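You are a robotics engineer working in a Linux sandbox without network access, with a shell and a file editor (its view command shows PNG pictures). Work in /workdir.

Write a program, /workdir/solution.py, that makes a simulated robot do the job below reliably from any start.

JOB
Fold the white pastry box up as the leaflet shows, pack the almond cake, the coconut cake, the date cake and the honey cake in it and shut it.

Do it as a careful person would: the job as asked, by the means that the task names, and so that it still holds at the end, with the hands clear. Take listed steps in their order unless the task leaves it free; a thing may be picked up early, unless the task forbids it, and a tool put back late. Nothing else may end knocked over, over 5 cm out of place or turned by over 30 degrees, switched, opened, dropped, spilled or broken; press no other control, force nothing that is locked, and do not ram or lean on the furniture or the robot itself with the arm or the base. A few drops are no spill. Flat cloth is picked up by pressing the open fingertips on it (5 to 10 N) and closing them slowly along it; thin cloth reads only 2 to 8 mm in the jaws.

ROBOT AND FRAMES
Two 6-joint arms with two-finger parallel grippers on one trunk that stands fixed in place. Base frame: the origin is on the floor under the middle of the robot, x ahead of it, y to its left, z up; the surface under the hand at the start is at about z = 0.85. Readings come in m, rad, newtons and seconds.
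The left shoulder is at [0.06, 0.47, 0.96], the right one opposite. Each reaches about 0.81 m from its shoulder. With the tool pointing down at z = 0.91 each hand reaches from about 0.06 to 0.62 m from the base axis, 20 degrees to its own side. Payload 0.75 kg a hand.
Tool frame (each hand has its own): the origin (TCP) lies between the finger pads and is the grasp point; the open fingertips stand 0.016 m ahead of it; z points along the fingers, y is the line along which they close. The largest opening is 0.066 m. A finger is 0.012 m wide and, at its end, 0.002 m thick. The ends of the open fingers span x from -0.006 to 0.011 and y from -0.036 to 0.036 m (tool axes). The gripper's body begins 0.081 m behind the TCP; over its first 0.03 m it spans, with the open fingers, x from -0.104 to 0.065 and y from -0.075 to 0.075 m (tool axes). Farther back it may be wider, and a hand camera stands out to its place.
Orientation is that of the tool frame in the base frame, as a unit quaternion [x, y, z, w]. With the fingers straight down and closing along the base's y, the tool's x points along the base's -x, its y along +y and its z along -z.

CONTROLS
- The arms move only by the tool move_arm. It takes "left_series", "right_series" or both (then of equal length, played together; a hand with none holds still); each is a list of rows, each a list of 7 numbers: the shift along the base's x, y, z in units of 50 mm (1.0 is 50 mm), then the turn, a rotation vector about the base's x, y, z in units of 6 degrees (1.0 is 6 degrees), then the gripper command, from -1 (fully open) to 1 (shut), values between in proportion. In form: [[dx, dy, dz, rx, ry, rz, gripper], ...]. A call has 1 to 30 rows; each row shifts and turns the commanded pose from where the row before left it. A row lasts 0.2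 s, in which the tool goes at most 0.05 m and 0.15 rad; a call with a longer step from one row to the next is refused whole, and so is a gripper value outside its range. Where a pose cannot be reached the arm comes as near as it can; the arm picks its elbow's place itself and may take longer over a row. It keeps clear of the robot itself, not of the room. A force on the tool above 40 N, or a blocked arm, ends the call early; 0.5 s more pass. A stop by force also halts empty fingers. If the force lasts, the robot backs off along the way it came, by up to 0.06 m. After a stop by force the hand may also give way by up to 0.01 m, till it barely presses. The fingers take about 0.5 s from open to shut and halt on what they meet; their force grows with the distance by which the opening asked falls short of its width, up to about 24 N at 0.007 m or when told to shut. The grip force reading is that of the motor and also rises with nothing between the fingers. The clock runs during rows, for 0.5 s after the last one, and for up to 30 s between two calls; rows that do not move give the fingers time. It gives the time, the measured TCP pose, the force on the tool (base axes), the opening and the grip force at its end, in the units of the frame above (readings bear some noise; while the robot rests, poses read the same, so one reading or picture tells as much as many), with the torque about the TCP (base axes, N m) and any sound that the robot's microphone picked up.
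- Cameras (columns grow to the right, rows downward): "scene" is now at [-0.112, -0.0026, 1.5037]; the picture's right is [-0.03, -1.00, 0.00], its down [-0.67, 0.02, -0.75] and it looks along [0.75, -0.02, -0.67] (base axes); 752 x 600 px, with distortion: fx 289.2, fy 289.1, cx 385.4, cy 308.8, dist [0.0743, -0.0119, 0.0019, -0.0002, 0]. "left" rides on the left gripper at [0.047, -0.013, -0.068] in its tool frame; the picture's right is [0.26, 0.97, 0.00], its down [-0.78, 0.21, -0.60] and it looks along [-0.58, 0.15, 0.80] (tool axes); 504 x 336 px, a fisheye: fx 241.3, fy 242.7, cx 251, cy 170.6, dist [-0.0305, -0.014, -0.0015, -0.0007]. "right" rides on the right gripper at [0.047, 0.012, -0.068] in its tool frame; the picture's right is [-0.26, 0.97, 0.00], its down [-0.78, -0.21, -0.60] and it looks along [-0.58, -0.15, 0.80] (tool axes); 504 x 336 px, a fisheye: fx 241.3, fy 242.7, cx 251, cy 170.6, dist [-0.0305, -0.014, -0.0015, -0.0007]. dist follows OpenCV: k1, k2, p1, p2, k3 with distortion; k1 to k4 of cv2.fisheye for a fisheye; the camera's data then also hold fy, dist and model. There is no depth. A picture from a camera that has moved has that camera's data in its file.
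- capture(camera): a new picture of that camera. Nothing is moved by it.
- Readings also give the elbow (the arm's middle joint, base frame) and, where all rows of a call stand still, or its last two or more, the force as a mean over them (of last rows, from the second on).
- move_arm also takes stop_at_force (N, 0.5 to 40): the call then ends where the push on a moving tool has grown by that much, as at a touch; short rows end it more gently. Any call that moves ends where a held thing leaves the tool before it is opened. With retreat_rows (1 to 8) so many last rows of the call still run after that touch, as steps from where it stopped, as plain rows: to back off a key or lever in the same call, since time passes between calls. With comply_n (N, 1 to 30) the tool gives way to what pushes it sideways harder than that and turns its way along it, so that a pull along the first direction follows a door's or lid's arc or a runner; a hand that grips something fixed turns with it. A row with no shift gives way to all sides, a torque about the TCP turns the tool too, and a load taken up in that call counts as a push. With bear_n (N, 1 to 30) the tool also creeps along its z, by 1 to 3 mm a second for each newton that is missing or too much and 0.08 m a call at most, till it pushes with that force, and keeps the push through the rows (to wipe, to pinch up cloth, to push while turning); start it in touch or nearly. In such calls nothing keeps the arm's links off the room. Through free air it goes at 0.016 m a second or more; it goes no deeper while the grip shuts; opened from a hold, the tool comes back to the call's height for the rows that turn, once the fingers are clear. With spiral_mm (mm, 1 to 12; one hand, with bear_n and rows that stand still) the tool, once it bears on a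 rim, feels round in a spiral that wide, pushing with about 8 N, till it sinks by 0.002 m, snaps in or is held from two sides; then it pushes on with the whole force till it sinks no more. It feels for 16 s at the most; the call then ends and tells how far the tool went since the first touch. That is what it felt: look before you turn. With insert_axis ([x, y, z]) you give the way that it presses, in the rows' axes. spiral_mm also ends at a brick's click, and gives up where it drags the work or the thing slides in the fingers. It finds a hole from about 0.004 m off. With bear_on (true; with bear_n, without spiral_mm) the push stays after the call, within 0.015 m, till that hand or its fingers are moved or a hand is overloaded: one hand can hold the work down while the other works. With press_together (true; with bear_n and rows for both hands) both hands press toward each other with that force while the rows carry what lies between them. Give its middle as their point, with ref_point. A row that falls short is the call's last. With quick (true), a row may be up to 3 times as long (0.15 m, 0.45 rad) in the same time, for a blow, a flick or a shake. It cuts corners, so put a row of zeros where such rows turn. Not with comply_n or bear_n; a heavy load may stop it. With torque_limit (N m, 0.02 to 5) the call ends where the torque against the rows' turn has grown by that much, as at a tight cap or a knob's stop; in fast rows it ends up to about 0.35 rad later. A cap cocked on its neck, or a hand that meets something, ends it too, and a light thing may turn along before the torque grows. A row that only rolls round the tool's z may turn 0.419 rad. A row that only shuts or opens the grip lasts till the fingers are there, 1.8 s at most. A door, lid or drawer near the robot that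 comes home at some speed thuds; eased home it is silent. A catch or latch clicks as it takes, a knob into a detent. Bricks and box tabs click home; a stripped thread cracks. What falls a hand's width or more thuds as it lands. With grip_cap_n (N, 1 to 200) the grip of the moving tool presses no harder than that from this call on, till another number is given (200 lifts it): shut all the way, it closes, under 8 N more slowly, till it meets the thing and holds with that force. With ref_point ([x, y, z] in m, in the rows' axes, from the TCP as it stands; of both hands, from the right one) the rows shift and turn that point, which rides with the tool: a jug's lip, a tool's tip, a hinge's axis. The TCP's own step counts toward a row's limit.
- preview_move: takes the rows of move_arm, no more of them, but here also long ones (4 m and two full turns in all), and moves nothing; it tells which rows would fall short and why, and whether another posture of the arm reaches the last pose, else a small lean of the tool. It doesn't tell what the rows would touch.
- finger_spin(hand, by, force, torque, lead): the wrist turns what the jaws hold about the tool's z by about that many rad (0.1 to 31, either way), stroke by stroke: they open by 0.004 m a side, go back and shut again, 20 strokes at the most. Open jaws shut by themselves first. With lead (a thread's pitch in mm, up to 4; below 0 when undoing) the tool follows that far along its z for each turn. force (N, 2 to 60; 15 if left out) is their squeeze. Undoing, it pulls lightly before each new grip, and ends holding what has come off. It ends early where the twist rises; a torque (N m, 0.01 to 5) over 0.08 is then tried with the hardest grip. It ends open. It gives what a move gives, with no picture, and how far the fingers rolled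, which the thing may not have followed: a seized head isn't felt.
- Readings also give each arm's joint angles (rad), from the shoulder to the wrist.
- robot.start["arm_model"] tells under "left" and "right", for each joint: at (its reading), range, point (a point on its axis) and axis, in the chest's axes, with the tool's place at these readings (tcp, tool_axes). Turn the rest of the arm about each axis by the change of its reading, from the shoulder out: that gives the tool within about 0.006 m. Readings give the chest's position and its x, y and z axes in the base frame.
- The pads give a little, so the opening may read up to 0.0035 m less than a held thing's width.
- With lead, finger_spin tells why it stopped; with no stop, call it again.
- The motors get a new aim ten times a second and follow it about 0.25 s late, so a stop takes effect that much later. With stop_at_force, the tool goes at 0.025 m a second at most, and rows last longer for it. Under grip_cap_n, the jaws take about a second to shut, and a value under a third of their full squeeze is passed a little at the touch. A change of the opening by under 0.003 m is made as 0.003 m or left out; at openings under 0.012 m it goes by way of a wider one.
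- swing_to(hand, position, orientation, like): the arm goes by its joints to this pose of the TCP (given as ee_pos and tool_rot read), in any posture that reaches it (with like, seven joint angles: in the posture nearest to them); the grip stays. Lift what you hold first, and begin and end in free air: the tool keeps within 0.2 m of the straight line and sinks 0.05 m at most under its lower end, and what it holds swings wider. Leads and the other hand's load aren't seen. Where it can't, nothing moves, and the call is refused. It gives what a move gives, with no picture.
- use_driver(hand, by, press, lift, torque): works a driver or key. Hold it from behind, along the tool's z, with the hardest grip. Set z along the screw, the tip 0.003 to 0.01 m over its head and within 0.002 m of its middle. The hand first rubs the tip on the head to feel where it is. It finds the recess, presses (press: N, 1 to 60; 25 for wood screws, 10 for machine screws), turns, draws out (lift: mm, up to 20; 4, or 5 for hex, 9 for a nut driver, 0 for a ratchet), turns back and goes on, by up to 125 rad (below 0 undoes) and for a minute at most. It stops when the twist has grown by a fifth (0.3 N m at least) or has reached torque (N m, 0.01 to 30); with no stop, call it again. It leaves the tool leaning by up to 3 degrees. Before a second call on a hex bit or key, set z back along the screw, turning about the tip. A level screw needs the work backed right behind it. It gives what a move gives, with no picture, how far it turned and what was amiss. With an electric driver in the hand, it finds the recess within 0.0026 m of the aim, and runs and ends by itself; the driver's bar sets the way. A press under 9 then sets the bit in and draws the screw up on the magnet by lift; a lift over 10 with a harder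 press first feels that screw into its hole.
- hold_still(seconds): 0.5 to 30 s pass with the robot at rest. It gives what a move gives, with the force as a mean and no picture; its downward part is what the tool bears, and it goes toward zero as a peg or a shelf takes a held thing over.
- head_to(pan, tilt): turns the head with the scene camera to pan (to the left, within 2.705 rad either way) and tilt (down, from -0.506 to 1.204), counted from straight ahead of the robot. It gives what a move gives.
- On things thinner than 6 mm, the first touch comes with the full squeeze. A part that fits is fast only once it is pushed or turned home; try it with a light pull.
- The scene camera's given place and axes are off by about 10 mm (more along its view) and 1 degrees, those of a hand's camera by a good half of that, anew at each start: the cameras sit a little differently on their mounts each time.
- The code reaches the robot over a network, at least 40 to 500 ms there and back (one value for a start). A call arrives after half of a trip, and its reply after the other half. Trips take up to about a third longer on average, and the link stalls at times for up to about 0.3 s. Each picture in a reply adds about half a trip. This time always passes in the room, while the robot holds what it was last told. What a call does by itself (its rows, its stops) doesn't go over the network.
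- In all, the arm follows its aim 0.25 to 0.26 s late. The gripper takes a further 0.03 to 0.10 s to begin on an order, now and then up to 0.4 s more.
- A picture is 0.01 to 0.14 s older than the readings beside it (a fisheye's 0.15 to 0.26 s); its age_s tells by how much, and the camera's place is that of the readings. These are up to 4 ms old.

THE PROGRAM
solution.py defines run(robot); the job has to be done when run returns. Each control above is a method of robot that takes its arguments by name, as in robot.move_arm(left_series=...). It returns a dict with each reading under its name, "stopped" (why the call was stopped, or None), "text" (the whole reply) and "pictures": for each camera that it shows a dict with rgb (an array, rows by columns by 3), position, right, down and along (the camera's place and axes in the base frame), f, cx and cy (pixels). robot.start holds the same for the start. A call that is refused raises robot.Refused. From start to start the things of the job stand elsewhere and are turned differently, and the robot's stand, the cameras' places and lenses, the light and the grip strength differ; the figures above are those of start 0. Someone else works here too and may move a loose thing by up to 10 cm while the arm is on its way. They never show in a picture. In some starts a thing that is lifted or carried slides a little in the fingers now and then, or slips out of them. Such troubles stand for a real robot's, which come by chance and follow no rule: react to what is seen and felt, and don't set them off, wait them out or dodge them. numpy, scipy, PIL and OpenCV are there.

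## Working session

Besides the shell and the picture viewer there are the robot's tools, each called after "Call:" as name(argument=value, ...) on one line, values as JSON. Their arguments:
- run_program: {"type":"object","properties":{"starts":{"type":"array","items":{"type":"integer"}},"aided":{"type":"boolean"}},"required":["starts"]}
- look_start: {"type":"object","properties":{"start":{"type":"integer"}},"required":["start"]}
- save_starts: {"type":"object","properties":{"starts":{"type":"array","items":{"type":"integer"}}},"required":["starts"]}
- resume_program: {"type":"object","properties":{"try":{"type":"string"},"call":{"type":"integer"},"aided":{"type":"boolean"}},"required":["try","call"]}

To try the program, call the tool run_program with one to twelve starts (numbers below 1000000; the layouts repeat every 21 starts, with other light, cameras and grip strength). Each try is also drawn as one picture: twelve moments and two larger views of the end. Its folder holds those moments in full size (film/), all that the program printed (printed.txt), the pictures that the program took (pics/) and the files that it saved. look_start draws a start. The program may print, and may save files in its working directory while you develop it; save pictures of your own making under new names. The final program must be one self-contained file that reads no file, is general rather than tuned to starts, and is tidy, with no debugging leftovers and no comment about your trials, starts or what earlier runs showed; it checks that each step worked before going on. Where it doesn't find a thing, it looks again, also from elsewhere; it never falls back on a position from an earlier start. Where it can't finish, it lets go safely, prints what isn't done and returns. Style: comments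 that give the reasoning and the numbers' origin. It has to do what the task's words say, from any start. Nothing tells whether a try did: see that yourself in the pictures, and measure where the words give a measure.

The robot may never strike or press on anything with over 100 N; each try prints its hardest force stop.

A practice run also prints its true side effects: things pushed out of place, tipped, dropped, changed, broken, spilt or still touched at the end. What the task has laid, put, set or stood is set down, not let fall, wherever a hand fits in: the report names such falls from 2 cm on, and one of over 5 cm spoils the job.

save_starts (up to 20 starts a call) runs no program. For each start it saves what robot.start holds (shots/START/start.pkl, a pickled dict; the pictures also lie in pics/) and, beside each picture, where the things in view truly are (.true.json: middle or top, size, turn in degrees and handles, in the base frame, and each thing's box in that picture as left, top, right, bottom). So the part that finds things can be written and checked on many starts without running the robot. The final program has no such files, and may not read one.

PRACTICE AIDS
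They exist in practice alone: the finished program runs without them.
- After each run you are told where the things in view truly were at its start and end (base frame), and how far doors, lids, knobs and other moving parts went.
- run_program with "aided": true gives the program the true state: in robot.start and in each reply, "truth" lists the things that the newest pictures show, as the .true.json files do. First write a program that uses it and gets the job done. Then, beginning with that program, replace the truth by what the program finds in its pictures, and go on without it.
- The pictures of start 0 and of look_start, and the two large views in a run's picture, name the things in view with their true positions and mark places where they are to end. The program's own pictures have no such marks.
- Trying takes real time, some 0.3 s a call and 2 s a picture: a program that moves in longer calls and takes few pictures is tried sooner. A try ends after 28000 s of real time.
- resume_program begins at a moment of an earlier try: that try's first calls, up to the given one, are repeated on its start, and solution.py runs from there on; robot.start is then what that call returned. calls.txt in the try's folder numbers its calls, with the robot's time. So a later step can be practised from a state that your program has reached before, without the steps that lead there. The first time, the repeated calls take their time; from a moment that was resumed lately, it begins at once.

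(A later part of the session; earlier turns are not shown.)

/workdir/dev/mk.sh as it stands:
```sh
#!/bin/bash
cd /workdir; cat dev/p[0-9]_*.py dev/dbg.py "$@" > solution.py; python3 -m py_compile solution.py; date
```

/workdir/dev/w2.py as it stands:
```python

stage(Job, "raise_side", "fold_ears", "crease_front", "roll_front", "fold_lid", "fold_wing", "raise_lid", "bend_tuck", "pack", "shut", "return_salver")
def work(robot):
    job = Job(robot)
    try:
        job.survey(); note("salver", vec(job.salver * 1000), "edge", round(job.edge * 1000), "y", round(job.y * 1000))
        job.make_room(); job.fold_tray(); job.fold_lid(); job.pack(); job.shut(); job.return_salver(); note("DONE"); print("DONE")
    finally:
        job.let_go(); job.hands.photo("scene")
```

Call:
run_program(starts=[98,99,100,102,113,115], aided=false)

```text
start 98: the program ran to its end; ended at 522 s after 252 calls; force stops 0; side effects: none; picture: runs/082_start98/film.png
truly, at the start (base frame, m): white pastry box middle [0.435, 0.169, 0.851], turned -82.0 degrees; almond cake middle [0.428, -0.105, 0.864], turned 106.0 degrees; white pastry box inside top [0.437, 0.169, 0.853], turned -82.0 degrees; coconut cake middle [0.355, -0.064, 0.864], turned 16.0 degrees; date cake middle [0.388, -0.178, 0.863], turned 16.0 degrees; honey cake middle [0.314, -0.138, 0.863], turned 106.0 degrees; white pastry box front wall middle [0.337, 0.155, 0.851], turned to -0.0 degrees (shut 90.0, open 0.0); white pastry box wall top middle [0.311, 0.151, 0.851], turned to 0.0 degrees (shut 90.0, open 0.0); white pastry box inner wall middle [0.286, 0.147, 0.851], turned to 0.0 degrees (shut 90.0, open 0.0); cake salver middle [0.371, -0.121, 0.853], turned 61.0 degrees; white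 pastry box right front ear middle [0.35, 0.046, 0.851], turned to -0.0 degrees (shut 90.0, open 0.0); white pastry box right side middle [0.451, 0.061, 0.851], turned to 0.0 degrees (shut 90.0, open 0.0); white pastry box left front ear middle [0.318, 0.262, 0.851], turned to -0.0 degrees (shut 90.0, open 0.0); white pastry box left side middle [0.419, 0.277, 0.851], turned to 0.0 degrees (shut 90.0, open 0.0); white pastry box back wall middle [0.533, 0.183, 0.851], turned to -0.0 degrees (shut 90.0, open 0.0); white pastry box right back ear middle [0.548, 0.076, 0.851], turned to 0.0 degrees (shut 90.0, open 0.0)
truly, at the end (base frame, m): white pastry box middle [0.323, 0.109, 0.851], turned -92.0 degrees; white pastry box inside top [0.325, 0.109, 0.853], turned -92.0 degrees; white pastry box wall top middle [0.25, 0.112, 0.897], turned to 86.5 degrees (shut 90.0, open 0.0); white pastry box lid flap middle [0.258, 0.112, 0.877], turned to 86.4 degrees (shut 90.0, open 0.0); white pastry box front wall middle [0.247, 0.112, 0.874], turned to 89.4 degrees (shut 90.0, open 0.0); white pastry box inner wall middle [0.254, 0.112, 0.875], turned to 92.6 degrees (shut 90.0, open 0.0); white pastry box lid middle [0.33, 0.109, 0.896], turned to 93.2 degrees (shut 90.0, open 0.0); white pastry box left side middle [0.327, 0.196, 0.874], turned to 89.6 degrees (shut 90.0, open 0.0); cake salver middle [0.377, -0.115, 0.853], turned 61.0 degrees; white pastry box right lid wing middle [0.324, 0.03, 0.879], turned to 98.0 degrees (shut 90.0, open 0.0); white pastry box right side middle [0.32, 0.023, 0.874], turned to 90.7 degrees (shut 90.0, open 0.0); white pastry box back wall middle [0.401, 0.106, 0.874], turned to 87.3 degrees (shut 90.0, open 0.0); orange half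 middle [0.595, -0.325, 0.868], turned 83.0 degrees; orange half middle [0.593, -0.409, 0.868], turned 85.0 degrees; orange half middle [0.68, -0.325, 0.868], turned 88.0 degrees
truly, parts that move: white pastry box front wall turns from 90 (shut) to 0 (open) degrees: -0 at the start, -0 to 90.7 on the way, 89.4 at the end; white pastry box wall top turns from 90 (shut) to 0 (open) degrees: 0 at the start, 0 to 87.7 on the way, 86.5 at the end; white pastry box inner wall turns from 90 (shut) to 0 (open) degrees: 0 at the start, 0 to 129.8 on the way, 92.6 at the end; white pastry box right front ear turns from 90 (shut) to 0 (open) degrees: -0 at the start, -76.9 to 172 on the way, 89.6 at the end; white pastry box right side turns from 90 (shut) to 0 (open) degrees: 0 at the start, 0 to 160.4 on the way, 90.7 at the end; white pastry box left front ear turns from 90 (shut) to 0 (open) degrees: -0 at the start, -78.9 to 172 on the way, 89.6 at the end; white pastry box left side turns from 90 (shut) to 0 (open) degrees: 0 at the start, 0 to 161.2 on the way, 89.6 at the end; white pastry box back wall turns from 90 (shut) to 0 (open) degrees: -0 at the start, -2.3 to 90.6 on the way, 87.3 at the end
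The box is folded, packed and shut.

start 99: the program ran to its end; ended at 586 s after 279 calls; force stops 1, the hardest at 40 N; side effects: none; picture: runs/082_start99/film.png
truly, at the start (base frame, m): white pastry box middle [0.403, 0.186, 0.851], turned -96.0 degrees; almond cake middle [0.338, -0.177, 0.864], turned -34.0 degrees; white pastry box inside top [0.405, 0.186, 0.853], turned -96.0 degrees; coconut cake middle [0.42, -0.162, 0.864], turned -124.0 degrees; date cake middle [0.322, -0.095, 0.863], turned -124.0 degrees; honey cake middle [0.405, -0.079, 0.863], turned -34.0 degrees; white pastry box front wall middle [0.304, 0.196, 0.851], turned to -0.0 degrees (shut 90.0, open 0.0); white pastry box wall top middle [0.279, 0.199, 0.851], turned to -0.0 degrees (shut 90.0, open 0.0); white pastry box inner wall middle [0.253, 0.202, 0.851], turned to -0.0 degrees (shut 90.0, open 0.0); white pastry box right front ear middle [0.291, 0.088, 0.851], turned to -0.0 degrees (shut 90.0, open 0.0); white pastry box right side middle [0.392, 0.077, 0.851], turned to 0.0 degrees (shut 90.0, open 0.0); white pastry box left front ear middle [0.313, 0.305, 0.851], turned to -0.0 degrees (shut 90.0, open 0.0); cake salver middle [0.371, -0.128, 0.853], turned -79.0 degrees; white pastry box left side middle [0.414, 0.294, 0.851], turned to 0.0 degrees (shut 90.0, open 0.0); white pastry box back wall middle [0.502, 0.175, 0.851], turned to -0.0 degrees (shut 90.0, open 0.0); white pastry box right back ear middle [0.49, 0.067, 0.851], turned to 0.0 degrees (shut 90.0, open 0.0)
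truly, at the end (base frame, m): white pastry box middle [0.311, 0.106, 0.851], turned -90.0 degrees; white pastry box inside top [0.312, 0.106, 0.853], turned -90.0 degrees; white pastry box wall top middle [0.237, 0.107, 0.897], turned to 87.2 degrees (shut 90.0, open 0.0); white pastry box lid flap middle [0.245, 0.107, 0.88], turned to 87.3 degrees (shut 90.0, open 0.0); white pastry box front wall middle [0.234, 0.107, 0.874], turned to 89.3 degrees (shut 90.0, open 0.0); white pastry box inner wall middle [0.241, 0.107, 0.875], turned to 91.9 degrees (shut 90.0, open 0.0); white pastry box lid middle [0.318, 0.106, 0.897], turned to 92.2 degrees (shut 90.0, open 0.0); white pastry box left side middle [0.311, 0.193, 0.874], turned to 89.2 degrees (shut 90.0, open 0.0); cake salver middle [0.379, -0.121, 0.853], turned -78.0 degrees; white pastry box right lid wing middle [0.314, 0.027, 0.88], turned to 98.2 degrees (shut 90.0, open 0.0); white pastry box right side middle [0.31, 0.02, 0.874], turned to 89.9 degrees (shut 90.0, open 0.0); white pastry box back wall middle [0.388, 0.106, 0.874], turned to 87.2 degrees (shut 90.0, open 0.0); orange half middle [0.595, -0.325, 0.868], turned 83.0 degrees; orange half middle [0.593, -0.409, 0.868], turned 85.0 degrees; orange half middle [0.68, -0.325, 0.868], turned 88.0 degrees; orange middle [0.551, -0.501, 0.886]
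truly, parts that move: white pastry box front wall turns from 90 (shut) to 0 (open) degrees: -0 at the start, -0 to 90.6 on the way, 89.3 at the end; white pastry box wall top turns from 90 (shut) to 0 (open) degrees: -0 at the start, -0 to 88.7 on the way, 87.2 at the end; white pastry box inner wall turns from 90 (shut) to 0 (open) degrees: -0 at the start, -0.1 to 124.8 on the way, 91.9 at the end; white pastry box right front ear turns from 90 (shut) to 0 (open) degrees: -0 at the start, -77.6 to 172 on the way, 89.6 at the end; white pastry box right side turns from 90 (shut) to 0 (open) degrees: 0 at the start, 0 to 160.6 on the way, 89.9 at the end; white pastry box left front ear turns from 90 (shut) to 0 (open) degrees: -0 at the start, -73.3 to 172 on the way, 89.6 at the end; white pastry box left side turns from 90 (shut) to 0 (open) degrees: 0 at the start, 0 to 158.9 on the way, 89.2 at the end; white pastry box back wall turns from 90 (shut) to 0 (open) degrees: -0 at the start, -2.1 to 90.6 on the way, 87.2 at the end
The box is folded, packed and shut.

start 100: the program ran to its end; ended at 493 s after 254 calls; force stops 0; side effects: none; picture: runs/082_start100/film.png
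truly, at the start (base frame, m): white pastry box middle [0.442, 0.144, 0.851], turned -61.0 degrees; almond cake middle [0.453, -0.058, 0.864], turned -156.0 degrees; white pastry box inside top [0.443, 0.145, 0.853], turned -61.0 degrees; coconut cake middle [0.423, -0.137, 0.864], turned 114.0 degrees; date cake middle [0.532, -0.088, 0.863], turned 114.0 degrees; honey cake middle [0.502, -0.166, 0.863], turned -156.0 degrees; white pastry box inner wall middle [0.31, 0.07, 0.851], turned to 0.0 degrees (shut 90.0, open 0.0); white pastry box wall top middle [0.333, 0.083, 0.851], turned to 0.0 degrees (shut 90.0, open 0.0); white pastry box front wall middle [0.355, 0.095, 0.851], turned to -0.0 degrees (shut 90.0, open 0.0); white pastry box left front ear middle [0.3, 0.189, 0.851], turned to -0.0 degrees (shut 90.0, open 0.0); white pastry box right front ear middle [0.406, -0.001, 0.851], turned to -0.0 degrees (shut 90.0, open 0.0); white pastry box left side middle [0.389, 0.239, 0.851], turned to 0.0 degrees (shut 90.0, open 0.0); white pastry box right side middle [0.495, 0.049, 0.851], turned to 0.0 degrees (shut 90.0, open 0.0); white pastry box back wall middle [0.529, 0.192, 0.851], turned to 0.0 degrees (shut 90.0, open 0.0); white pastry box left back ear middle [0.475, 0.287, 0.851], turned to 0.0 degrees (shut 90.0, open 0.0); orange middle [0.551, -0.5, 0.886]
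truly, at the end (base frame, m): white pastry box middle [0.321, 0.102, 0.851], turned -90.0 degrees; white pastry box inside top [0.323, 0.102, 0.853], turned -90.0 degrees; white pastry box wall top middle [0.248, 0.102, 0.897], turned to 87.2 degrees (shut 90.0, open 0.0); white pastry box lid flap middle [0.256, 0.102, 0.881], turned to 87.4 degrees (shut 90.0, open 0.0); white pastry box front wall middle [0.244, 0.102, 0.874], turned to 89.3 degrees (shut 90.0, open 0.0); white pastry box lid middle [0.328, 0.102, 0.898], turned to 92.0 degrees (shut 90.0, open 0.0); white pastry box left lid wing middle [0.325, 0.184, 0.881], turned to 90.7 degrees (shut 90.0, open 0.0); white pastry box left side middle [0.321, 0.189, 0.874], turned to 89.5 degrees (shut 90.0, open 0.0); cake salver middle [0.464, -0.117, 0.853], turned 159.0 degrees; white pastry box right lid wing middle [0.326, 0.022, 0.881], turned to 97.7 degrees (shut 90.0, open 0.0); white pastry box right side middle [0.322, 0.016, 0.874], turned to 90.5 degrees (shut 90.0, open 0.0); white pastry box back wall middle [0.399, 0.102, 0.874], turned to 87.1 degrees (shut 90.0, open 0.0); orange half middle [0.595, -0.325, 0.868], turned 84.0 degrees; orange half middle [0.593, -0.409, 0.868], turned 85.0 degrees; orange half middle [0.68, -0.324, 0.868], turned 88.0 degrees; orange middle [0.551, -0.5, 0.886]
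truly, parts that move: white pastry box inner wall turns from 90 (shut) to 0 (open) degrees: 0 at the start, 0 to 130.9 on the way, 91.9 at the end; white pastry box wall top turns from 90 (shut) to 0 (open) degrees: 0 at the start, 0 to 89.1 on the way, 87.2 at the end; white pastry box front wall turns from 90 (shut) to 0 (open) degrees: -0 at the start, -0 to 90.6 on the way, 89.3 at the end; white pastry box left front ear turns from 90 (shut) to 0 (open) degrees: -0 at the start, -78.9 to 172 on the way, 89.6 at the end; white pastry box right front ear turns from 90 (shut) to 0 (open) degrees: -0 at the start, -78.2 to 172 on the way, 89.6 at the end; white pastry box left side turns from 90 (shut) to 0 (open) degrees: 0 at the start, 0 to 161.6 on the way, 89.5 at the end; white pastry box right side turns from 90 (shut) to 0 (open) degrees: 0 at the start, 0 to 160.8 on the way, 90.5 at the end; white pastry box back wall turns from 90 (shut) to 0 (open) degrees: 0 at the start, -2.8 to 90.5 on the way, 87.1 at the end
The box is folded, packed and shut.

start 102: the program ran to its end; ended at 663 s after 319 calls; force stops 4, the hardest at 44 N; side effects: none; picture: runs/082_start102/film.png
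truly, at the start (base frame, m): white pastry box middle [0.369, 0.182, 0.851], turned -122.0 degrees; almond cake middle [0.434, -0.144, 0.864], turned 76.0 degrees; white pastry box inside top [0.37, 0.182, 0.853], turned -122.0 degrees; coconut cake middle [0.391, -0.072, 0.864], turned -14.0 degrees; date cake middle [0.362, -0.187, 0.863], turned -14.0 degrees; honey cake middle [0.319, -0.115, 0.863], turned 76.0 degrees; white pastry box front wall middle [0.285, 0.236, 0.851], turned to -0.0 degrees (shut 90.0, open 0.0); white pastry box right side middle [0.31, 0.09, 0.851], turned to 0.0 degrees (shut 90.0, open 0.0); white pastry box right front ear middle [0.225, 0.145, 0.851], turned to -0.0 degrees (shut 90.0, open 0.0); cake salver middle [0.376, -0.13, 0.853], turned 31.0 degrees; white pastry box wall top middle [0.263, 0.25, 0.851], turned to -0.0 degrees (shut 90.0, open 0.0); white pastry box inner wall middle [0.242, 0.263, 0.851], turned to -0.0 degrees (shut 90.0, open 0.0); white pastry box back wall middle [0.453, 0.129, 0.851], turned to -0.0 degrees (shut 90.0, open 0.0); white pastry box right back ear middle [0.394, 0.038, 0.851], turned to 0.0 degrees (shut 90.0, open 0.0); white pastry box left side middle [0.428, 0.275, 0.851], turned to 0.0 degrees (shut 90.0, open 0.0); white pastry box left front ear middle [0.342, 0.329, 0.851], turned to -0.0 degrees (shut 90.0, open 0.0)
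truly, at the end (base frame, m): white pastry box middle [0.32, 0.119, 0.851], turned -92.0 degrees; white pastry box inside top [0.322, 0.119, 0.853], turned -92.0 degrees; white pastry box wall top middle [0.247, 0.121, 0.897], turned to 90.6 degrees (shut 90.0, open 0.0); white pastry box front wall middle [0.244, 0.121, 0.874], turned to 89.4 degrees (shut 90.0, open 0.0); white pastry box inner wall middle [0.251, 0.121, 0.874], turned to 88.5 degrees (shut 90.0, open 0.0); white pastry box lid flap middle [0.255, 0.121, 0.872], turned to 84.5 degrees (shut 90.0, open 0.0); white pastry box lid middle [0.327, 0.119, 0.893], turned to 95.1 degrees (shut 90.0, open 0.0); white pastry box left side middle [0.323, 0.206, 0.874], turned to 90.1 degrees (shut 90.0, open 0.0); cake salver middle [0.382, -0.124, 0.853], turned 32.0 degrees; white pastry box right lid wing middle [0.323, 0.04, 0.876], turned to 97.9 degrees (shut 90.0, open 0.0); white pastry box right side middle [0.318, 0.033, 0.874], turned to 89.6 degrees (shut 90.0, open 0.0); white pastry box back wall middle [0.398, 0.117, 0.874], turned to 87.4 degrees (shut 90.0, open 0.0); orange half middle [0.595, -0.325, 0.868], turned 84.0 degrees; orange half middle [0.593, -0.409, 0.868], turned 85.0 degrees; orange half middle [0.68, -0.324, 0.868], turned 88.0 degrees; orange middle [0.551, -0.5, 0.886]
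truly, parts that move: white pastry box front wall turns from 90 (shut) to 0 (open) degrees: -0 at the start, -0 to 90.7 on the way, 89.4 at the end; white pastry box right side turns from 90 (shut) to 0 (open) degrees: 0 at the start, 0 to 142.3 on the way, 89.6 at the end; white pastry box right front ear turns from 90 (shut) to 0 (open) degrees: -0 at the start, -17.1 to 172 on the way, 89.6 at the end; white pastry box wall top turns from 90 (shut) to 0 (open) degrees: -0 at the start, -0 to 92.4 on the way, 90.6 at the end; white pastry box inner wall turns from 90 (shut) to 0 (open) degrees: -0 at the start, -0 to 127 on the way, 88.5 at the end; white pastry box back wall turns from 90 (shut) to 0 (open) degrees: -0 at the start, -2.3 to 90.5 on the way, 87.4 at the end; white pastry box right back ear turns from 90 (shut) to 0 (open) degrees: 0 at the start, -17.1 to 172 on the way, 89.4 at the end; white pastry box left side turns from 90 (shut) to 0 (open) degrees: 0 at the start, 0 to 161.2 on the way, 90.1 at the end
The box is folded, packed and shut.

start 113: the program ran to its end; ended at 557 s after 246 calls; force stops 0; side effects: none; picture: runs/082_start113/film.png
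truly, at the start (base frame, m): white pastry box middle [0.395, 0.179, 0.851], turned -104.0 degrees; almond cake middle [0.434, -0.194, 0.864], turned 74.0 degrees; white pastry box inside top [0.397, 0.179, 0.853], turned -104.0 degrees; coconut cake middle [0.393, -0.121, 0.864], turned -16.0 degrees; date cake middle [0.36, -0.235, 0.863], turned -16.0 degrees; honey cake middle [0.319, -0.162, 0.863], turned 74.0 degrees; cake salver middle [0.377, -0.178, 0.853], turned 29.0 degrees; white pastry box front wall middle [0.299, 0.203, 0.851], turned to -0.0 degrees (shut 90.0, open 0.0); white pastry box right front ear middle [0.271, 0.097, 0.851], turned to -0.0 degrees (shut 90.0, open 0.0); white pastry box wall top middle [0.274, 0.209, 0.851], turned to -0.0 degrees (shut 90.0, open 0.0); white pastry box right side middle [0.369, 0.073, 0.851], turned to 0.0 degrees (shut 90.0, open 0.0); white pastry box inner wall middle [0.249, 0.215, 0.851], turned to -0.0 degrees (shut 90.0, open 0.0); white pastry box left front ear middle [0.322, 0.309, 0.851], turned to 0.0 degrees (shut 90.0, open 0.0); white pastry box left side middle [0.421, 0.285, 0.851], turned to 0.0 degrees (shut 90.0, open 0.0); white pastry box back wall middle [0.492, 0.156, 0.851], turned to -0.0 degrees (shut 90.0, open 0.0); white pastry box right back ear middle [0.465, 0.05, 0.851], turned to 0.0 degrees (shut 90.0, open 0.0)
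truly, at the end (base frame, m): white pastry box middle [0.323, 0.095, 0.851], turned -92.0 degrees; white pastry box inside top [0.325, 0.095, 0.853], turned -92.0 degrees; white pastry box wall top middle [0.249, 0.098, 0.897], turned to 89.6 degrees (shut 90.0, open 0.0); white pastry box lid flap middle [0.258, 0.098, 0.879], turned to 86.8 degrees (shut 90.0, open 0.0); white pastry box front wall middle [0.246, 0.098, 0.874], turned to 89.3 degrees (shut 90.0, open 0.0); white pastry box inner wall middle [0.253, 0.098, 0.874], turned to 89.5 degrees (shut 90.0, open 0.0); white pastry box lid middle [0.33, 0.095, 0.897], turned to 92.7 degrees (shut 90.0, open 0.0); white pastry box left side middle [0.327, 0.181, 0.874], turned to 89.5 degrees (shut 90.0, open 0.0); white pastry box right lid wing middle [0.324, 0.015, 0.88], turned to 98.4 degrees (shut 90.0, open 0.0); white pastry box right side middle [0.319, 0.009, 0.874], turned to 90.7 degrees (shut 90.0, open 0.0); cake salver middle [0.376, -0.178, 0.853], turned 29.0 degrees; white pastry box back wall middle [0.401, 0.092, 0.874], turned to 87.2 degrees (shut 90.0, open 0.0); orange half middle [0.595, -0.325, 0.868], turned 83.0 degrees; orange half middle [0.68, -0.325, 0.868], turned 88.0 degrees; orange half middle [0.593, -0.409, 0.868], turned 85.0 degrees
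truly, parts that move: white pastry box front wall turns from 90 (shut) to 0 (open) degrees: -0 at the start, -0 to 90.6 on the way, 89.3 at the end; white pastry box right front ear turns from 90 (shut) to 0 (open) degrees: -0 at the start, -76.5 to 172 on the way, 89.6 at the end; white pastry box wall top turns from 90 (shut) to 0 (open) degrees: -0 at the start, -0 to 91.3 on the way, 89.6 at the end; white pastry box right side turns from 90 (shut) to 0 (open) degrees: 0 at the start, 0 to 160.3 on the way, 90.7 at the end; white pastry box inner wall turns from 90 (shut) to 0 (open) degrees: -0 at the start, -0 to 131.7 on the way, 89.5 at the end; white pastry box left front ear turns from 90 (shut) to 0 (open) degrees: 0 at the start, -78.9 to 172 on the way, 89.6 at the end; white pastry box left side turns from 90 (shut) to 0 (open) degrees: 0 at the start, 0 to 161.5 on the way, 89.5 at the end; white pastry box back wall turns from 90 (shut) to 0 (open) degrees: -0 at the start, -2.8 to 90.5 on the way, 87.2 at the end
The box is folded, packed and shut.

start 115: the program ran to its end; ended at 521 s after 259 calls; force stops 0; side effects: none; picture: runs/082_start115/film.png
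truly, at the start (base frame, m): white pastry box middle [0.361, 0.221, 0.851], turned -79.0 degrees; almond cake middle [0.387, -0.041, 0.864], turned 172.0 degrees; white pastry box inside top [0.363, 0.222, 0.853], turned -79.0 degrees; coconut cake middle [0.319, -0.091, 0.864], turned 82.0 degrees; date cake middle [0.437, -0.108, 0.863], turned 82.0 degrees; honey cake middle [0.37, -0.158, 0.863], turned 172.0 degrees; cake salver middle [0.378, -0.099, 0.853], turned 127.0 degrees; white pastry box right front ear middle [0.282, 0.095, 0.851], turned to 0.0 degrees (shut 90.0, open 0.0); white pastry box front wall middle [0.264, 0.202, 0.851], turned to -0.0 degrees (shut 90.0, open 0.0); white pastry box wall top middle [0.238, 0.197, 0.851], turned to -0.0 degrees (shut 90.0, open 0.0); white pastry box inner wall middle [0.213, 0.192, 0.851], turned to -0.0 degrees (shut 90.0, open 0.0); white pastry box right side middle [0.382, 0.114, 0.851], turned to 0.0 degrees (shut 90.0, open 0.0); white pastry box left front ear middle [0.24, 0.309, 0.851], turned to -0.0 degrees (shut 90.0, open 0.0); white pastry box right back ear middle [0.479, 0.134, 0.851], turned to 0.0 degrees (shut 90.0, open 0.0); white pastry box left side middle [0.34, 0.328, 0.851], turned to 0.0 degrees (shut 90.0, open 0.0); white pastry box back wall middle [0.459, 0.241, 0.851], turned to -0.0 degrees (shut 90.0, open 0.0)
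truly, at the end (base frame, m): white pastry box middle [0.326, 0.099, 0.851], turned -90.0 degrees; white pastry box inside top [0.327, 0.099, 0.853], turned -90.0 degrees; white pastry box wall top middle [0.252, 0.099, 0.897], turned to 89.4 degrees (shut 90.0, open 0.0); white pastry box lid flap middle [0.26, 0.099, 0.879], turned to 87.0 degrees (shut 90.0, open 0.0); white pastry box front wall middle [0.249, 0.099, 0.874], turned to 89.3 degrees (shut 90.0, open 0.0); white pastry box inner wall middle [0.256, 0.099, 0.874], turned to 89.7 degrees (shut 90.0, open 0.0); white pastry box lid middle [0.333, 0.099, 0.897], turned to 92.4 degrees (shut 90.0, open 0.0); white pastry box left side middle [0.325, 0.186, 0.874], turned to 89.7 degrees (shut 90.0, open 0.0); cake salver middle [0.384, -0.089, 0.853], turned 129.0 degrees; white pastry box right lid wing middle [0.33, 0.019, 0.88], turned to 98.0 degrees (shut 90.0, open 0.0); white pastry box right side middle [0.326, 0.013, 0.874], turned to 90.5 degrees (shut 90.0, open 0.0); white pastry box back wall middle [0.403, 0.099, 0.874], turned to 87.2 degrees (shut 90.0, open 0.0); orange half middle [0.595, -0.275, 0.868], turned 84.0 degrees; orange half middle [0.593, -0.359, 0.868], turned 85.0 degrees; orange middle [0.551, -0.45, 0.886]; orange half middle [0.68, -0.274, 0.868], turned 88.0 degrees
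truly, parts that move: white pastry box right front ear turns from 90 (shut) to 0 (open) degrees: 0 at the start, -78.8 to 172 on the way, 89.6 at the end; white pastry box front wall turns from 90 (shut) to 0 (open) degrees: -0 at the start, -0 to 90.6 on the way, 89.3 at the end; white pastry box wall top turns from 90 (shut) to 0 (open) degrees: -0 at the start, -0 to 91.3 on the way, 89.4 at the end; white pastry box inner wall turns from 90 (shut) to 0 (open) degrees: -0 at the start, -0 to 131.8 on the way, 89.7 at the end; white pastry box right side turns from 90 (shut) to 0 (open) degrees: 0 at the start, 0 to 161.2 on the way, 90.5 at the end; white pastry box left front ear turns from 90 (shut) to 0 (open) degrees: -0 at the start, -78.9 to 172 on the way, 89.6 at the end; white pastry box right back ear turns from 90 (shut) to 0 (open) degrees: 0 at the start, -78.8 to 172 on the way, 89.7 at the end; white pastry box left side turns from 90 (shut) to 0 (open) degrees: 0 at the start, 0 to 161.5 on the way, 89.7 at the end
The box is folded, packed and shut.
```

```bash
cd /workdir && cat > dev/ends2.py <<'EOF'
import sys, glob, cv2, numpy as np
cols = []
for d in sorted(sum((glob.glob(f"/workdir/runs/{p}") for p in sys.argv[1:]), [])):
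    left = sorted(glob.glob(d + "/pics/*_left.png")); film = sorted(glob.glob(d + "/film/*.png"))
    ims = [cv2.resize(cv2.imread(f), (300, 200), interpolation=cv2.INTER_AREA) for f in (left[-2], left[-1])]
    ims.append(cv2.resize(cv2.imread(film[-1])[130:230, 255:405], (300, 200), interpolation=cv2.INTER_CUBIC))
    cv2.putText(ims[0], d.split("/")[-1], (4, 14), 0, .5, (0, 255, 0), 1); cols.append(np.vstack(ims))
cv2.imwrite("/workdir/v/a.png", np.hstack(cols))
EOF
python3 dev/ends2.py '082_*'; for s in 99 102; do echo == $s; awk '$4=="capture" {printf "%s:%s ", $1, int($2)}' runs/082_start$s/calls.txt; echo; done
```

```text
== 99
2:4 3:5 5:9 10:16 13:23 16:29 19:33 31:56 34:62 46:87 55:109 65:132 71:149 75:155 77:158 85:177 89:184 91:187 95:193 99:201 106:221 110:228 114:238 121:255 130:275 131:276 136:282 137:283 139:286 147:302 149:305 151:308 159:325 161:328 163:331 171:348 173:351 181:372 188:392 192:403 196:410 199:415 201:417 202:419 204:424 214:447 215:449 217:454 227:478 228:478 230:483 240:506 242:508 244:511 246:513 247:514 249:520 260:544 271:572 273:576 278:583 
== 102
2:4 3:4 5:7 10:14 14:19 17:31 20:37 23:43 26:46 37:69 46:89 49:94 60:117 69:137 75:167 79:173 83:179 87:185 89:188 97:206 101:212 103:215 107:221 111:228 118:247 122:254 126:264 133:280 152:313 153:322 155:325 159:331 163:341 170:356 176:371 177:371 182:381 183:381 185:387 193:403 195:405 197:408 205:424 207:426 209:429 217:445 219:448 227:467 234:487 238:498 242:504 245:508 247:510 248:511 250:517 260:540 261:540 263:546 273:569 274:569 276:575 286:597 287:598 289:602 300:624 311:651 313:654 318:661 
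```

View /workdir/v/a.png

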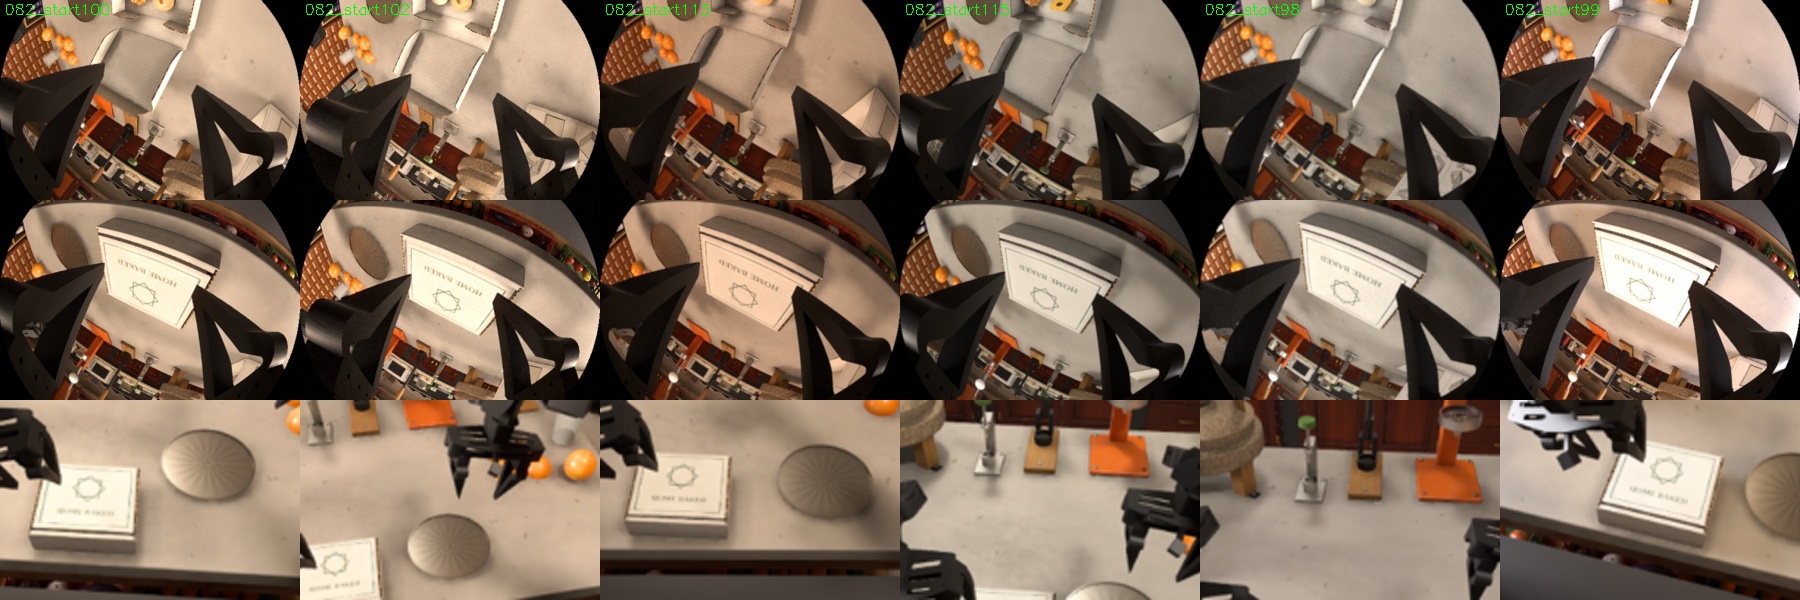

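```bash
cd /workdir && dev/mk.sh dev/w2.py
```

```text
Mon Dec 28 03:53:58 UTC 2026
```

Call:
run_program(starts=[102,99], aided=true)

```text
start 102: the program ran to its end; ended at 515 s after 266 calls; force stops 3, the hardest at 43 N; side effects: none; picture: runs/083_start102/film.png
truly, at the start (base frame, m): white pastry box middle [0.369, 0.182, 0.851], turned -122.0 degrees; almond cake middle [0.434, -0.144, 0.864], turned 76.0 degrees; white pastry box inside top [0.37, 0.182, 0.853], turned -122.0 degrees; coconut cake middle [0.391, -0.072, 0.864], turned -14.0 degrees; date cake middle [0.362, -0.187, 0.863], turned -14.0 degrees; honey cake middle [0.319, -0.115, 0.863], turned 76.0 degrees; white pastry box front wall middle [0.285, 0.236, 0.851], turned to -0.0 degrees (shut 90.0, open 0.0); white pastry box right side middle [0.31, 0.09, 0.851], turned to 0.0 degrees (shut 90.0, open 0.0); white pastry box right front ear middle [0.225, 0.145, 0.851], turned to -0.0 degrees (shut 90.0, open 0.0); cake salver middle [0.376, -0.13, 0.853], turned 31.0 degrees; white pastry box wall top middle [0.263, 0.25, 0.851], turned to -0.0 degrees (shut 90.0, open 0.0); white pastry box inner wall middle [0.242, 0.263, 0.851], turned to -0.0 degrees (shut 90.0, open 0.0); white pastry box back wall middle [0.453, 0.129, 0.851], turned to -0.0 degrees (shut 90.0, open 0.0); white pastry box right back ear middle [0.394, 0.038, 0.851], turned to 0.0 degrees (shut 90.0, open 0.0); white pastry box left side middle [0.428, 0.275, 0.851], turned to 0.0 degrees (shut 90.0, open 0.0); white pastry box left front ear middle [0.342, 0.329, 0.851], turned to -0.0 degrees (shut 90.0, open 0.0)
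truly, at the end (base frame, m): white pastry box middle [0.322, 0.111, 0.851], turned -93.0 degrees; white pastry box inside top [0.324, 0.111, 0.853], turned -93.0 degrees; white pastry box wall top middle [0.249, 0.116, 0.896], turned to 92.5 degrees (shut 90.0, open 0.0); white pastry box front wall middle [0.245, 0.116, 0.874], turned to 89.4 degrees (shut 90.0, open 0.0); white pastry box inner wall middle [0.253, 0.115, 0.874], turned to 86.6 degrees (shut 90.0, open 0.0); white pastry box lid flap middle [0.257, 0.115, 0.872], turned to 84.6 degrees (shut 90.0, open 0.0); white pastry box lid middle [0.329, 0.111, 0.893], turned to 95.0 degrees (shut 90.0, open 0.0); cake salver middle [0.382, -0.125, 0.853], turned 31.0 degrees; white pastry box left side middle [0.327, 0.198, 0.874], turned to 89.6 degrees (shut 90.0, open 0.0); white pastry box right lid wing middle [0.322, 0.032, 0.876], turned to 97.9 degrees (shut 90.0, open 0.0); white pastry box right side middle [0.317, 0.025, 0.874], turned to 89.6 degrees (shut 90.0, open 0.0); white pastry box back wall middle [0.4, 0.107, 0.874], turned to 87.5 degrees (shut 90.0, open 0.0); orange half middle [0.595, -0.325, 0.868], turned 84.0 degrees; orange half middle [0.593, -0.409, 0.868], turned 85.0 degrees; orange half middle [0.68, -0.324, 0.868], turned 88.0 degrees; orange middle [0.551, -0.5, 0.886]
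truly, parts that move: white pastry box front wall turns from 90 (shut) to 0 (open) degrees: -0 at the start, -0 to 90.6 on the way, 89.4 at the end; white pastry box right side turns from 90 (shut) to 0 (open) degrees: 0 at the start, 0 to 159.9 on the way, 89.6 at the end; white pastry box right front ear turns from 90 (shut) to 0 (open) degrees: -0 at the start, -75.2 to 172 on the way, 89.6 at the end; white pastry box wall top turns from 90 (shut) to 0 (open) degrees: -0 at the start, -0.1 to 93.5 on the way, 92.5 at the end; white pastry box inner wall turns from 90 (shut) to 0 (open) degrees: -0 at the start, -0 to 127.8 on the way, 86.6 at the end; white pastry box back wall turns from 90 (shut) to 0 (open) degrees: -0 at the start, -2.3 to 90.5 on the way, 87.5 at the end; white pastry box right back ear turns from 90 (shut) to 0 (open) degrees: 0 at the start, -75.2 to 172 on the way, 89.4 at the end; white pastry box left side turns from 90 (shut) to 0 (open) degrees: 0 at the start, 0 to 158.5 on the way, 89.6 at the end
DONE

start 99: the program ran to its end; ended at 555 s after 270 calls; force stops 0; side effects: none; picture: runs/083_start99/film.png
truly, at the start (base frame, m): white pastry box middle [0.403, 0.186, 0.851], turned -96.0 degrees; almond cake middle [0.338, -0.177, 0.864], turned -34.0 degrees; white pastry box inside top [0.405, 0.186, 0.853], turned -96.0 degrees; coconut cake middle [0.42, -0.162, 0.864], turned -124.0 degrees; date cake middle [0.322, -0.095, 0.863], turned -124.0 degrees; honey cake middle [0.405, -0.079, 0.863], turned -34.0 degrees; white pastry box front wall middle [0.304, 0.196, 0.851], turned to -0.0 degrees (shut 90.0, open 0.0); white pastry box wall top middle [0.279, 0.199, 0.851], turned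 to -0.0 degrees (shut 90.0, open 0.0); white pastry box inner wall middle [0.253, 0.202, 0.851], turned to -0.0 degrees (shut 90.0, open 0.0); white pastry box right front ear middle [0.291, 0.088, 0.851], turned to -0.0 degrees (shut 90.0, open 0.0); white pastry box right side middle [0.392, 0.077, 0.851], turned to 0.0 degrees (shut 90.0, open 0.0); white pastry box left front ear middle [0.313, 0.305, 0.851], turned to -0.0 degrees (shut 90.0, open 0.0); cake salver middle [0.371, -0.128, 0.853], turned -79.0 degrees; white pastry box left side middle [0.414, 0.294, 0.851], turned to 0.0 degrees (shut 90.0, open 0.0); white pastry box back wall middle [0.502, 0.175, 0.851], turned to -0.0 degrees (shut 90.0, open 0.0); white pastry box right back ear middle [0.49, 0.067, 0.851], turned to 0.0 degrees (shut 90.0, open 0.0)
truly, at the end (base frame, m): white pastry box middle [0.313, 0.104, 0.851], turned -91.0 degrees; white pastry box inside top [0.314, 0.104, 0.853], turned -91.0 degrees; white pastry box wall top middle [0.239, 0.105, 0.897], turned to 87.2 degrees (shut 90.0, open 0.0); white pastry box lid flap middle [0.247, 0.105, 0.879], turned to 87.0 degrees (shut 90.0, open 0.0); white pastry box front wall middle [0.236, 0.105, 0.874], turned to 89.4 degrees (shut 90.0, open 0.0); white pastry box inner wall middle [0.243, 0.105, 0.875], turned to 91.9 degrees (shut 90.0, open 0.0); white pastry box lid middle [0.32, 0.104, 0.897], turned to 92.4 degrees (shut 90.0, open 0.0); white pastry box left side middle [0.314, 0.191, 0.874], turned to 89.5 degrees (shut 90.0, open 0.0); cake salver middle [0.359, -0.133, 0.853], turned -79.0 degrees; white pastry box right lid wing middle [0.316, 0.024, 0.88], turned to 98.1 degrees (shut 90.0, open 0.0); white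 pastry box right side middle [0.312, 0.018, 0.874], turned to 90.5 degrees (shut 90.0, open 0.0); white pastry box back wall middle [0.39, 0.103, 0.874], turned to 87.2 degrees (shut 90.0, open 0.0); orange half middle [0.595, -0.325, 0.868], turned 83.0 degrees; orange half middle [0.593, -0.409, 0.868], turned 85.0 degrees; orange middle [0.551, -0.501, 0.886]
truly, parts that move: white pastry box front wall turns from 90 (shut) to 0 (open) degrees: -0 at the start, -0 to 90.6 on the way, 89.4 at the end; white pastry box wall top turns from 90 (shut) to 0 (open) degrees: -0 at the start, -0 to 89.1 on the way, 87.2 at the end; white pastry box inner wall turns from 90 (shut) to 0 (open) degrees: -0 at the start, -0 to 131.7 on the way, 91.9 at the end; white pastry box right front ear turns from 90 (shut) to 0 (open) degrees: -0 at the start, -78 to 172 on the way, 89.6 at the end; white pastry box right side turns from 90 (shut) to 0 (open) degrees: 0 at the start, 0 to 160.7 on the way, 90.5 at the end; white pastry box left front ear turns from 90 (shut) to 0 (open) degrees: -0 at the start, -78.8 to 172 on the way, 89.6 at the end; white pastry box left side turns from 90 (shut) to 0 (open) degrees: 0 at the start, 0 to 161.5 on the way, 89.5 at the end; white pastry box back wall turns from 90 (shut) to 0 (open) degrees: -0 at the start, -2.4 to 90.6 on the way, 87.2 at the end
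DONE
```

```bash
cd /workdir && cp keep/prod_082.py solution.py; for s in 102 99; do echo "=== $s"; grep -E "^==|STOP|TROUBLE|DONE" runs/083_start$s/out.txt | grep -v "left the tool" | cut -c1-230; done
```

```text
=== 102
[12 18s] drag_blank:1196 L -11,-4,12 off -54,-39,-76 F 3,5,3 op 9.9 | box=374,177,-122  STOP in row 6 (left hand): the force on the tool passed its limit at 40 
== raise_side_left call 21
[32 58s] raise_side:1324 L -55,1,32 off -14,1,16 F -4,-3,5 op 27.3 | box=372,110,-95 lbe=-24 lfe=-24 ls=144  STOP in row 11 (left hand): the force on the tool passed its limit at 43
[37 68s] raise_side:1324 L -49,-1,29 off -9,-1,14 F -16,-11,34 op 28.3 | box=373,110,-95 lbe=-74 lfe=-74 ls=158  STOP in row 17 (left hand): the force on the tool passed its limit at 40
== raise_side_right call 41
== fold_ears_right call 55
== fold_ears_left call 67
== crease_front call 79
== roll_front call 105
== fold_lid call 128
== fold_wing_left call 138
== fold_wing_right call 150
== raise_lid call 162
== bend_tuck call 172
== pack call 181
== shut call 243
== return_salver call 256
DONE
=== 99
== raise_side_left call 17
== raise_side_right call 32
== fold_ears_right call 46
== fold_ears_left call 58
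== crease_front call 70
== roll_front call 96
== fold_lid call 120
== fold_wing_left call 130
== fold_wing_right call 142
== raise_lid call 154
== bend_tuck call 164
== pack call 173
== shut call 242
== return_salver call 255
DONE
```

```bash
cd /workdir && sed -n '/^\[9 /,/== raise_side_right/p' runs/083_start102/out.txt | cut -c1-185; grep -n "def raise_side" -A42 dev/p7_tray.py
```

```text
[9 15s] view_table:1100 R 356,156,149 off 0,-2,-1 F -1,0,-3 op 68.3 |   
  salver 0.72 cake err -9,-1
[11 16s] drag_blank:1195 L -17,-13,31 off 0,-3,-2 F 1,0,2 op 0.0 R 314,158,92 off 0,2,2 F 0,0,3 op 68.3 |   
[12 18s] drag_blank:1196 L -11,-4,12 off -54,-39,-76 F 3,5,3 op 9.9 | box=374,177,-122  STOP in row 6 (left hand): the force on the tool passed its limit at 40 
  (14) see left 0.80 5.3s err -1,-10,-1
[15 27s] drag_blank:1195 L -109,-18,32 off -5,-3,-1 F 2,-4,1 op 0.0 R 101,13,38 off -3,-3,5 F 8,2,-0 op 0.0 | box=375,177,-122  
[16 31s] drag_blank:1196 L -23,-39,90 off 0,1,2 F 1,0,-3 op 0.0 R 133,108,83 off 2,4,-5 F -1,1,-3 op 0.0 | box=373,119,-98 lbe=1 rbe=1 rfe=1  
  (17) see left 0.85 0.3s err -2,-8,-1
[18 33s] drag_blank:1195 L -103,2,36 off 2,3,3 F -1,-2,1 op 0.0 R 107,-3,30 off 2,-5,-3 F -3,2,0 op 0.0 |   
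[19 37s] drag_blank:1196 L -93,-23,86 off -1,-2,-2 F 0,0,-3 op 0.0 R 116,28,87 off 2,4,0 F 0,1,-3 op 0.0 | box=371,114,-94 lfe=1 rfe=0  
  (20) see left 0.85 0.1s err -2,-9,-1
[21 39s] fold_tray:1533 R 152,-22,85 off 2,8,-5 F -6,4,0 op 0.0 |   
== raise_side_left call 21
[22 41s] view_side:1275 L -128,-104,74 off -3,-4,-1 F 2,4,-1 op 40.5 |   
  (23) see left 0.75 0.1s err -2,-10,-1
[24 42s] hold_floor:1282 R 152,-23,86 off 3,7,-4 F -5,4,0 op 0.0 |   
[25 44s] hold:1163 R 27,-2,-1 off 4,-2,-4 F 3,-1,17 op 0.0 | rs=1  
[26 47s] flick:1290 L -114,0,13 off -1,0,8 F -22,-9,20 op 42.6 R 27,-2,-1 off 4,-2,-5 F 3,0,25 op 0.0 |   
[27 49s] flick:1295 L -110,0,18 off -7,0,-9 F -20,1,-4 op 43.7 | box=371,112,-94 ls=6  
[28 50s] raise_side:1316 L -109,0,25 off -6,0,-2 F -17,3,-4 op 43.3 | ls=15  
[29 51s] raise_side:1318 L -119,-2,31 off 0,-2,1 F 2,4,-2 op 40.5 | ls=3  
[30 53s] flick:1290 L -111,0,12 off 2,0,8 F -23,-11,20 op 43.0 |   
[31 55s] flick:1295 L -90,2,35 off -8,2,-6 F -5,4,-3 op 41.4 | box=372,111,-95 ls=49  
[32 58s] raise_side:1324 L -55,1,32 off -14,1,16 F -4,-3,5 op 27.3 | box=372,110,-95 lbe=-24 lfe=-24 ls=144  STOP in row 11 (left hand): the force on the tool passed its limit at 43
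[33 59s] raise_side:1327 L -85,1,80 off 0,1,-1 F 0,0,-3 op 39.7 R 29,0,-1 off 6,0,-5 F 5,1,27 op 0.0 | lbe=-10 lfe=-10 ls=76  
[34 61s] view_side:1275 L -124,-98,74 off 1,2,-1 F 2,4,0 op 39.7 |   
  (35) see left 0.71 0.7s err -1,-9,-1
[36 64s] raise_side:1321 L -93,-2,36 off -2,-2,-1 F -2,-2,0 op 39.7 |   
[37 68s] raise_side:1324 L -49,-1,29 off -9,-1,14 F -16,-11,34 op 28.3 | box=373,110,-95 lbe=-74 lfe=-74 ls=158  STOP in row 17 (left hand): the force on the tool passed its limit at 40
[38 69s] raise_side:1327 L -85,4,81 off -1,4,0 F 0,1,-3 op 39.4 R 26,-1,-1 off 6,0,-4 F 7,0,22 op 0.0 | lbe=-38 lfe=-38 ls=88  
[39 71s] view_side:1275 L -126,-99,76 off -1,1,1 F 2,4,-1 op 39.4 | ls=87  
  (40) see left 0.70 0.5s err -2,-9,-1
[41 74s] fold_tray:1533 L -151,-29,89 off -1,1,-1 F -1,-4,0 op 0.0 |   
== raise_side_right call 41
41:    def raise_side(self, h):
42-        hands, s, side = self.hands, SIDE[h], h + " side"
43-        pad = self.pad((s * HALF_U, 0), s * X, -s)
44-
45-        def state(wall, ears):
46-            return {side: wall, h + " front ear": ears, h + " back ear": ears}
47-
48-        self.view_side(h)
49-        for force, tilt in FLICKS:
50-            self.hold_floor(OTHER[h], 0.0, 25, brace=5 * s * X)
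51-            angle = self.degrees(side)
52-            if angle < 25:
53-                if angle < 6:    # a first lift leaves the rim in the air, so that the second cannot slip
54-                    self.flick(h, pad, force, tilt, (7, 18, 32))
55-                    if hands.stray(h)[2] < -0.008:    # the joints' friction holds a far hand back
56-                        hands.trim(h, (0, 0, 1))
57-                        hands.go(h, hands.arm[h].last)
58-                        hands.untrim(h)
59-                    hands.go(h, pad(WALL + 0.012, 27, 12))
60-                self.flick(h, pad, force, 10, (7, 18, 30, 40, 50, 60, 70))
61-            else:
62-                hands.go(h, pad(0.075, 45, 30), pad(0.07, angle - 22, 30), pad(0.034, angle - 22, 30),
63-                         *[pad(0.034, a, 30, over=4) for a in np.arange(angle, 75, 12)])
64-            # The creases give way slowly at the last, so the force comes on by degrees.
65-            hands.go(h, *[pad(0.0335, a, ramp(a, (70, 100), (25, 35)), 0.028, over=4.5) for a in (84, 100, 116, 132)],
66-                     *[pad(0.035, a, 35, 0.028, over=ramp(a, (143, 165, 173), (7, 13, 20)))
67-                       for a in (143, 150, 155, 159, 162, 165, 167, 169, 171, 173)], rest=11, stride=0.05, swing=0.15)
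68-            hands.go(h, pad(0.035, 150, 35), pad(0.035, 125, 35), pad(0.04, 100, 35), pad(0.07, 80, 35))
69-            self.belief.doubt(0.003, 1.5, 1)
70-            # The ears lag behind as the wall goes down, and stay bent outward.
71-            self.view_side(h, state((88, 5), (-38, 10)), state((4, 5), (0, 3)), state((68, 10), (-12, 15)),
72-                           state((30, 14), (0, 6)))
73-            if self.degrees(side) > 82:
74-                return
75-        raise Trouble(f"the {side} does not stand")
76-
77-    def fold_ear(self, h, end):
78-        """One finger sweeps the ear round the wall's end; then the jaws press it flat on the wall."""
79-        hands, s, e, ear = self.hands, SIDE[h], 1 if end == "back" else -1, f"{h} {end} ear"
80-        lean, last_tilt = {L: (0, 12), R: (20, 15) if end == "back" else (8, 12)}[h]
81-        radius = 0.039 if end == "back" else 0.043    # the ears are 52 and 59 mm long
82-
83-        def finger(point, gap, tilt, wall=None):
```

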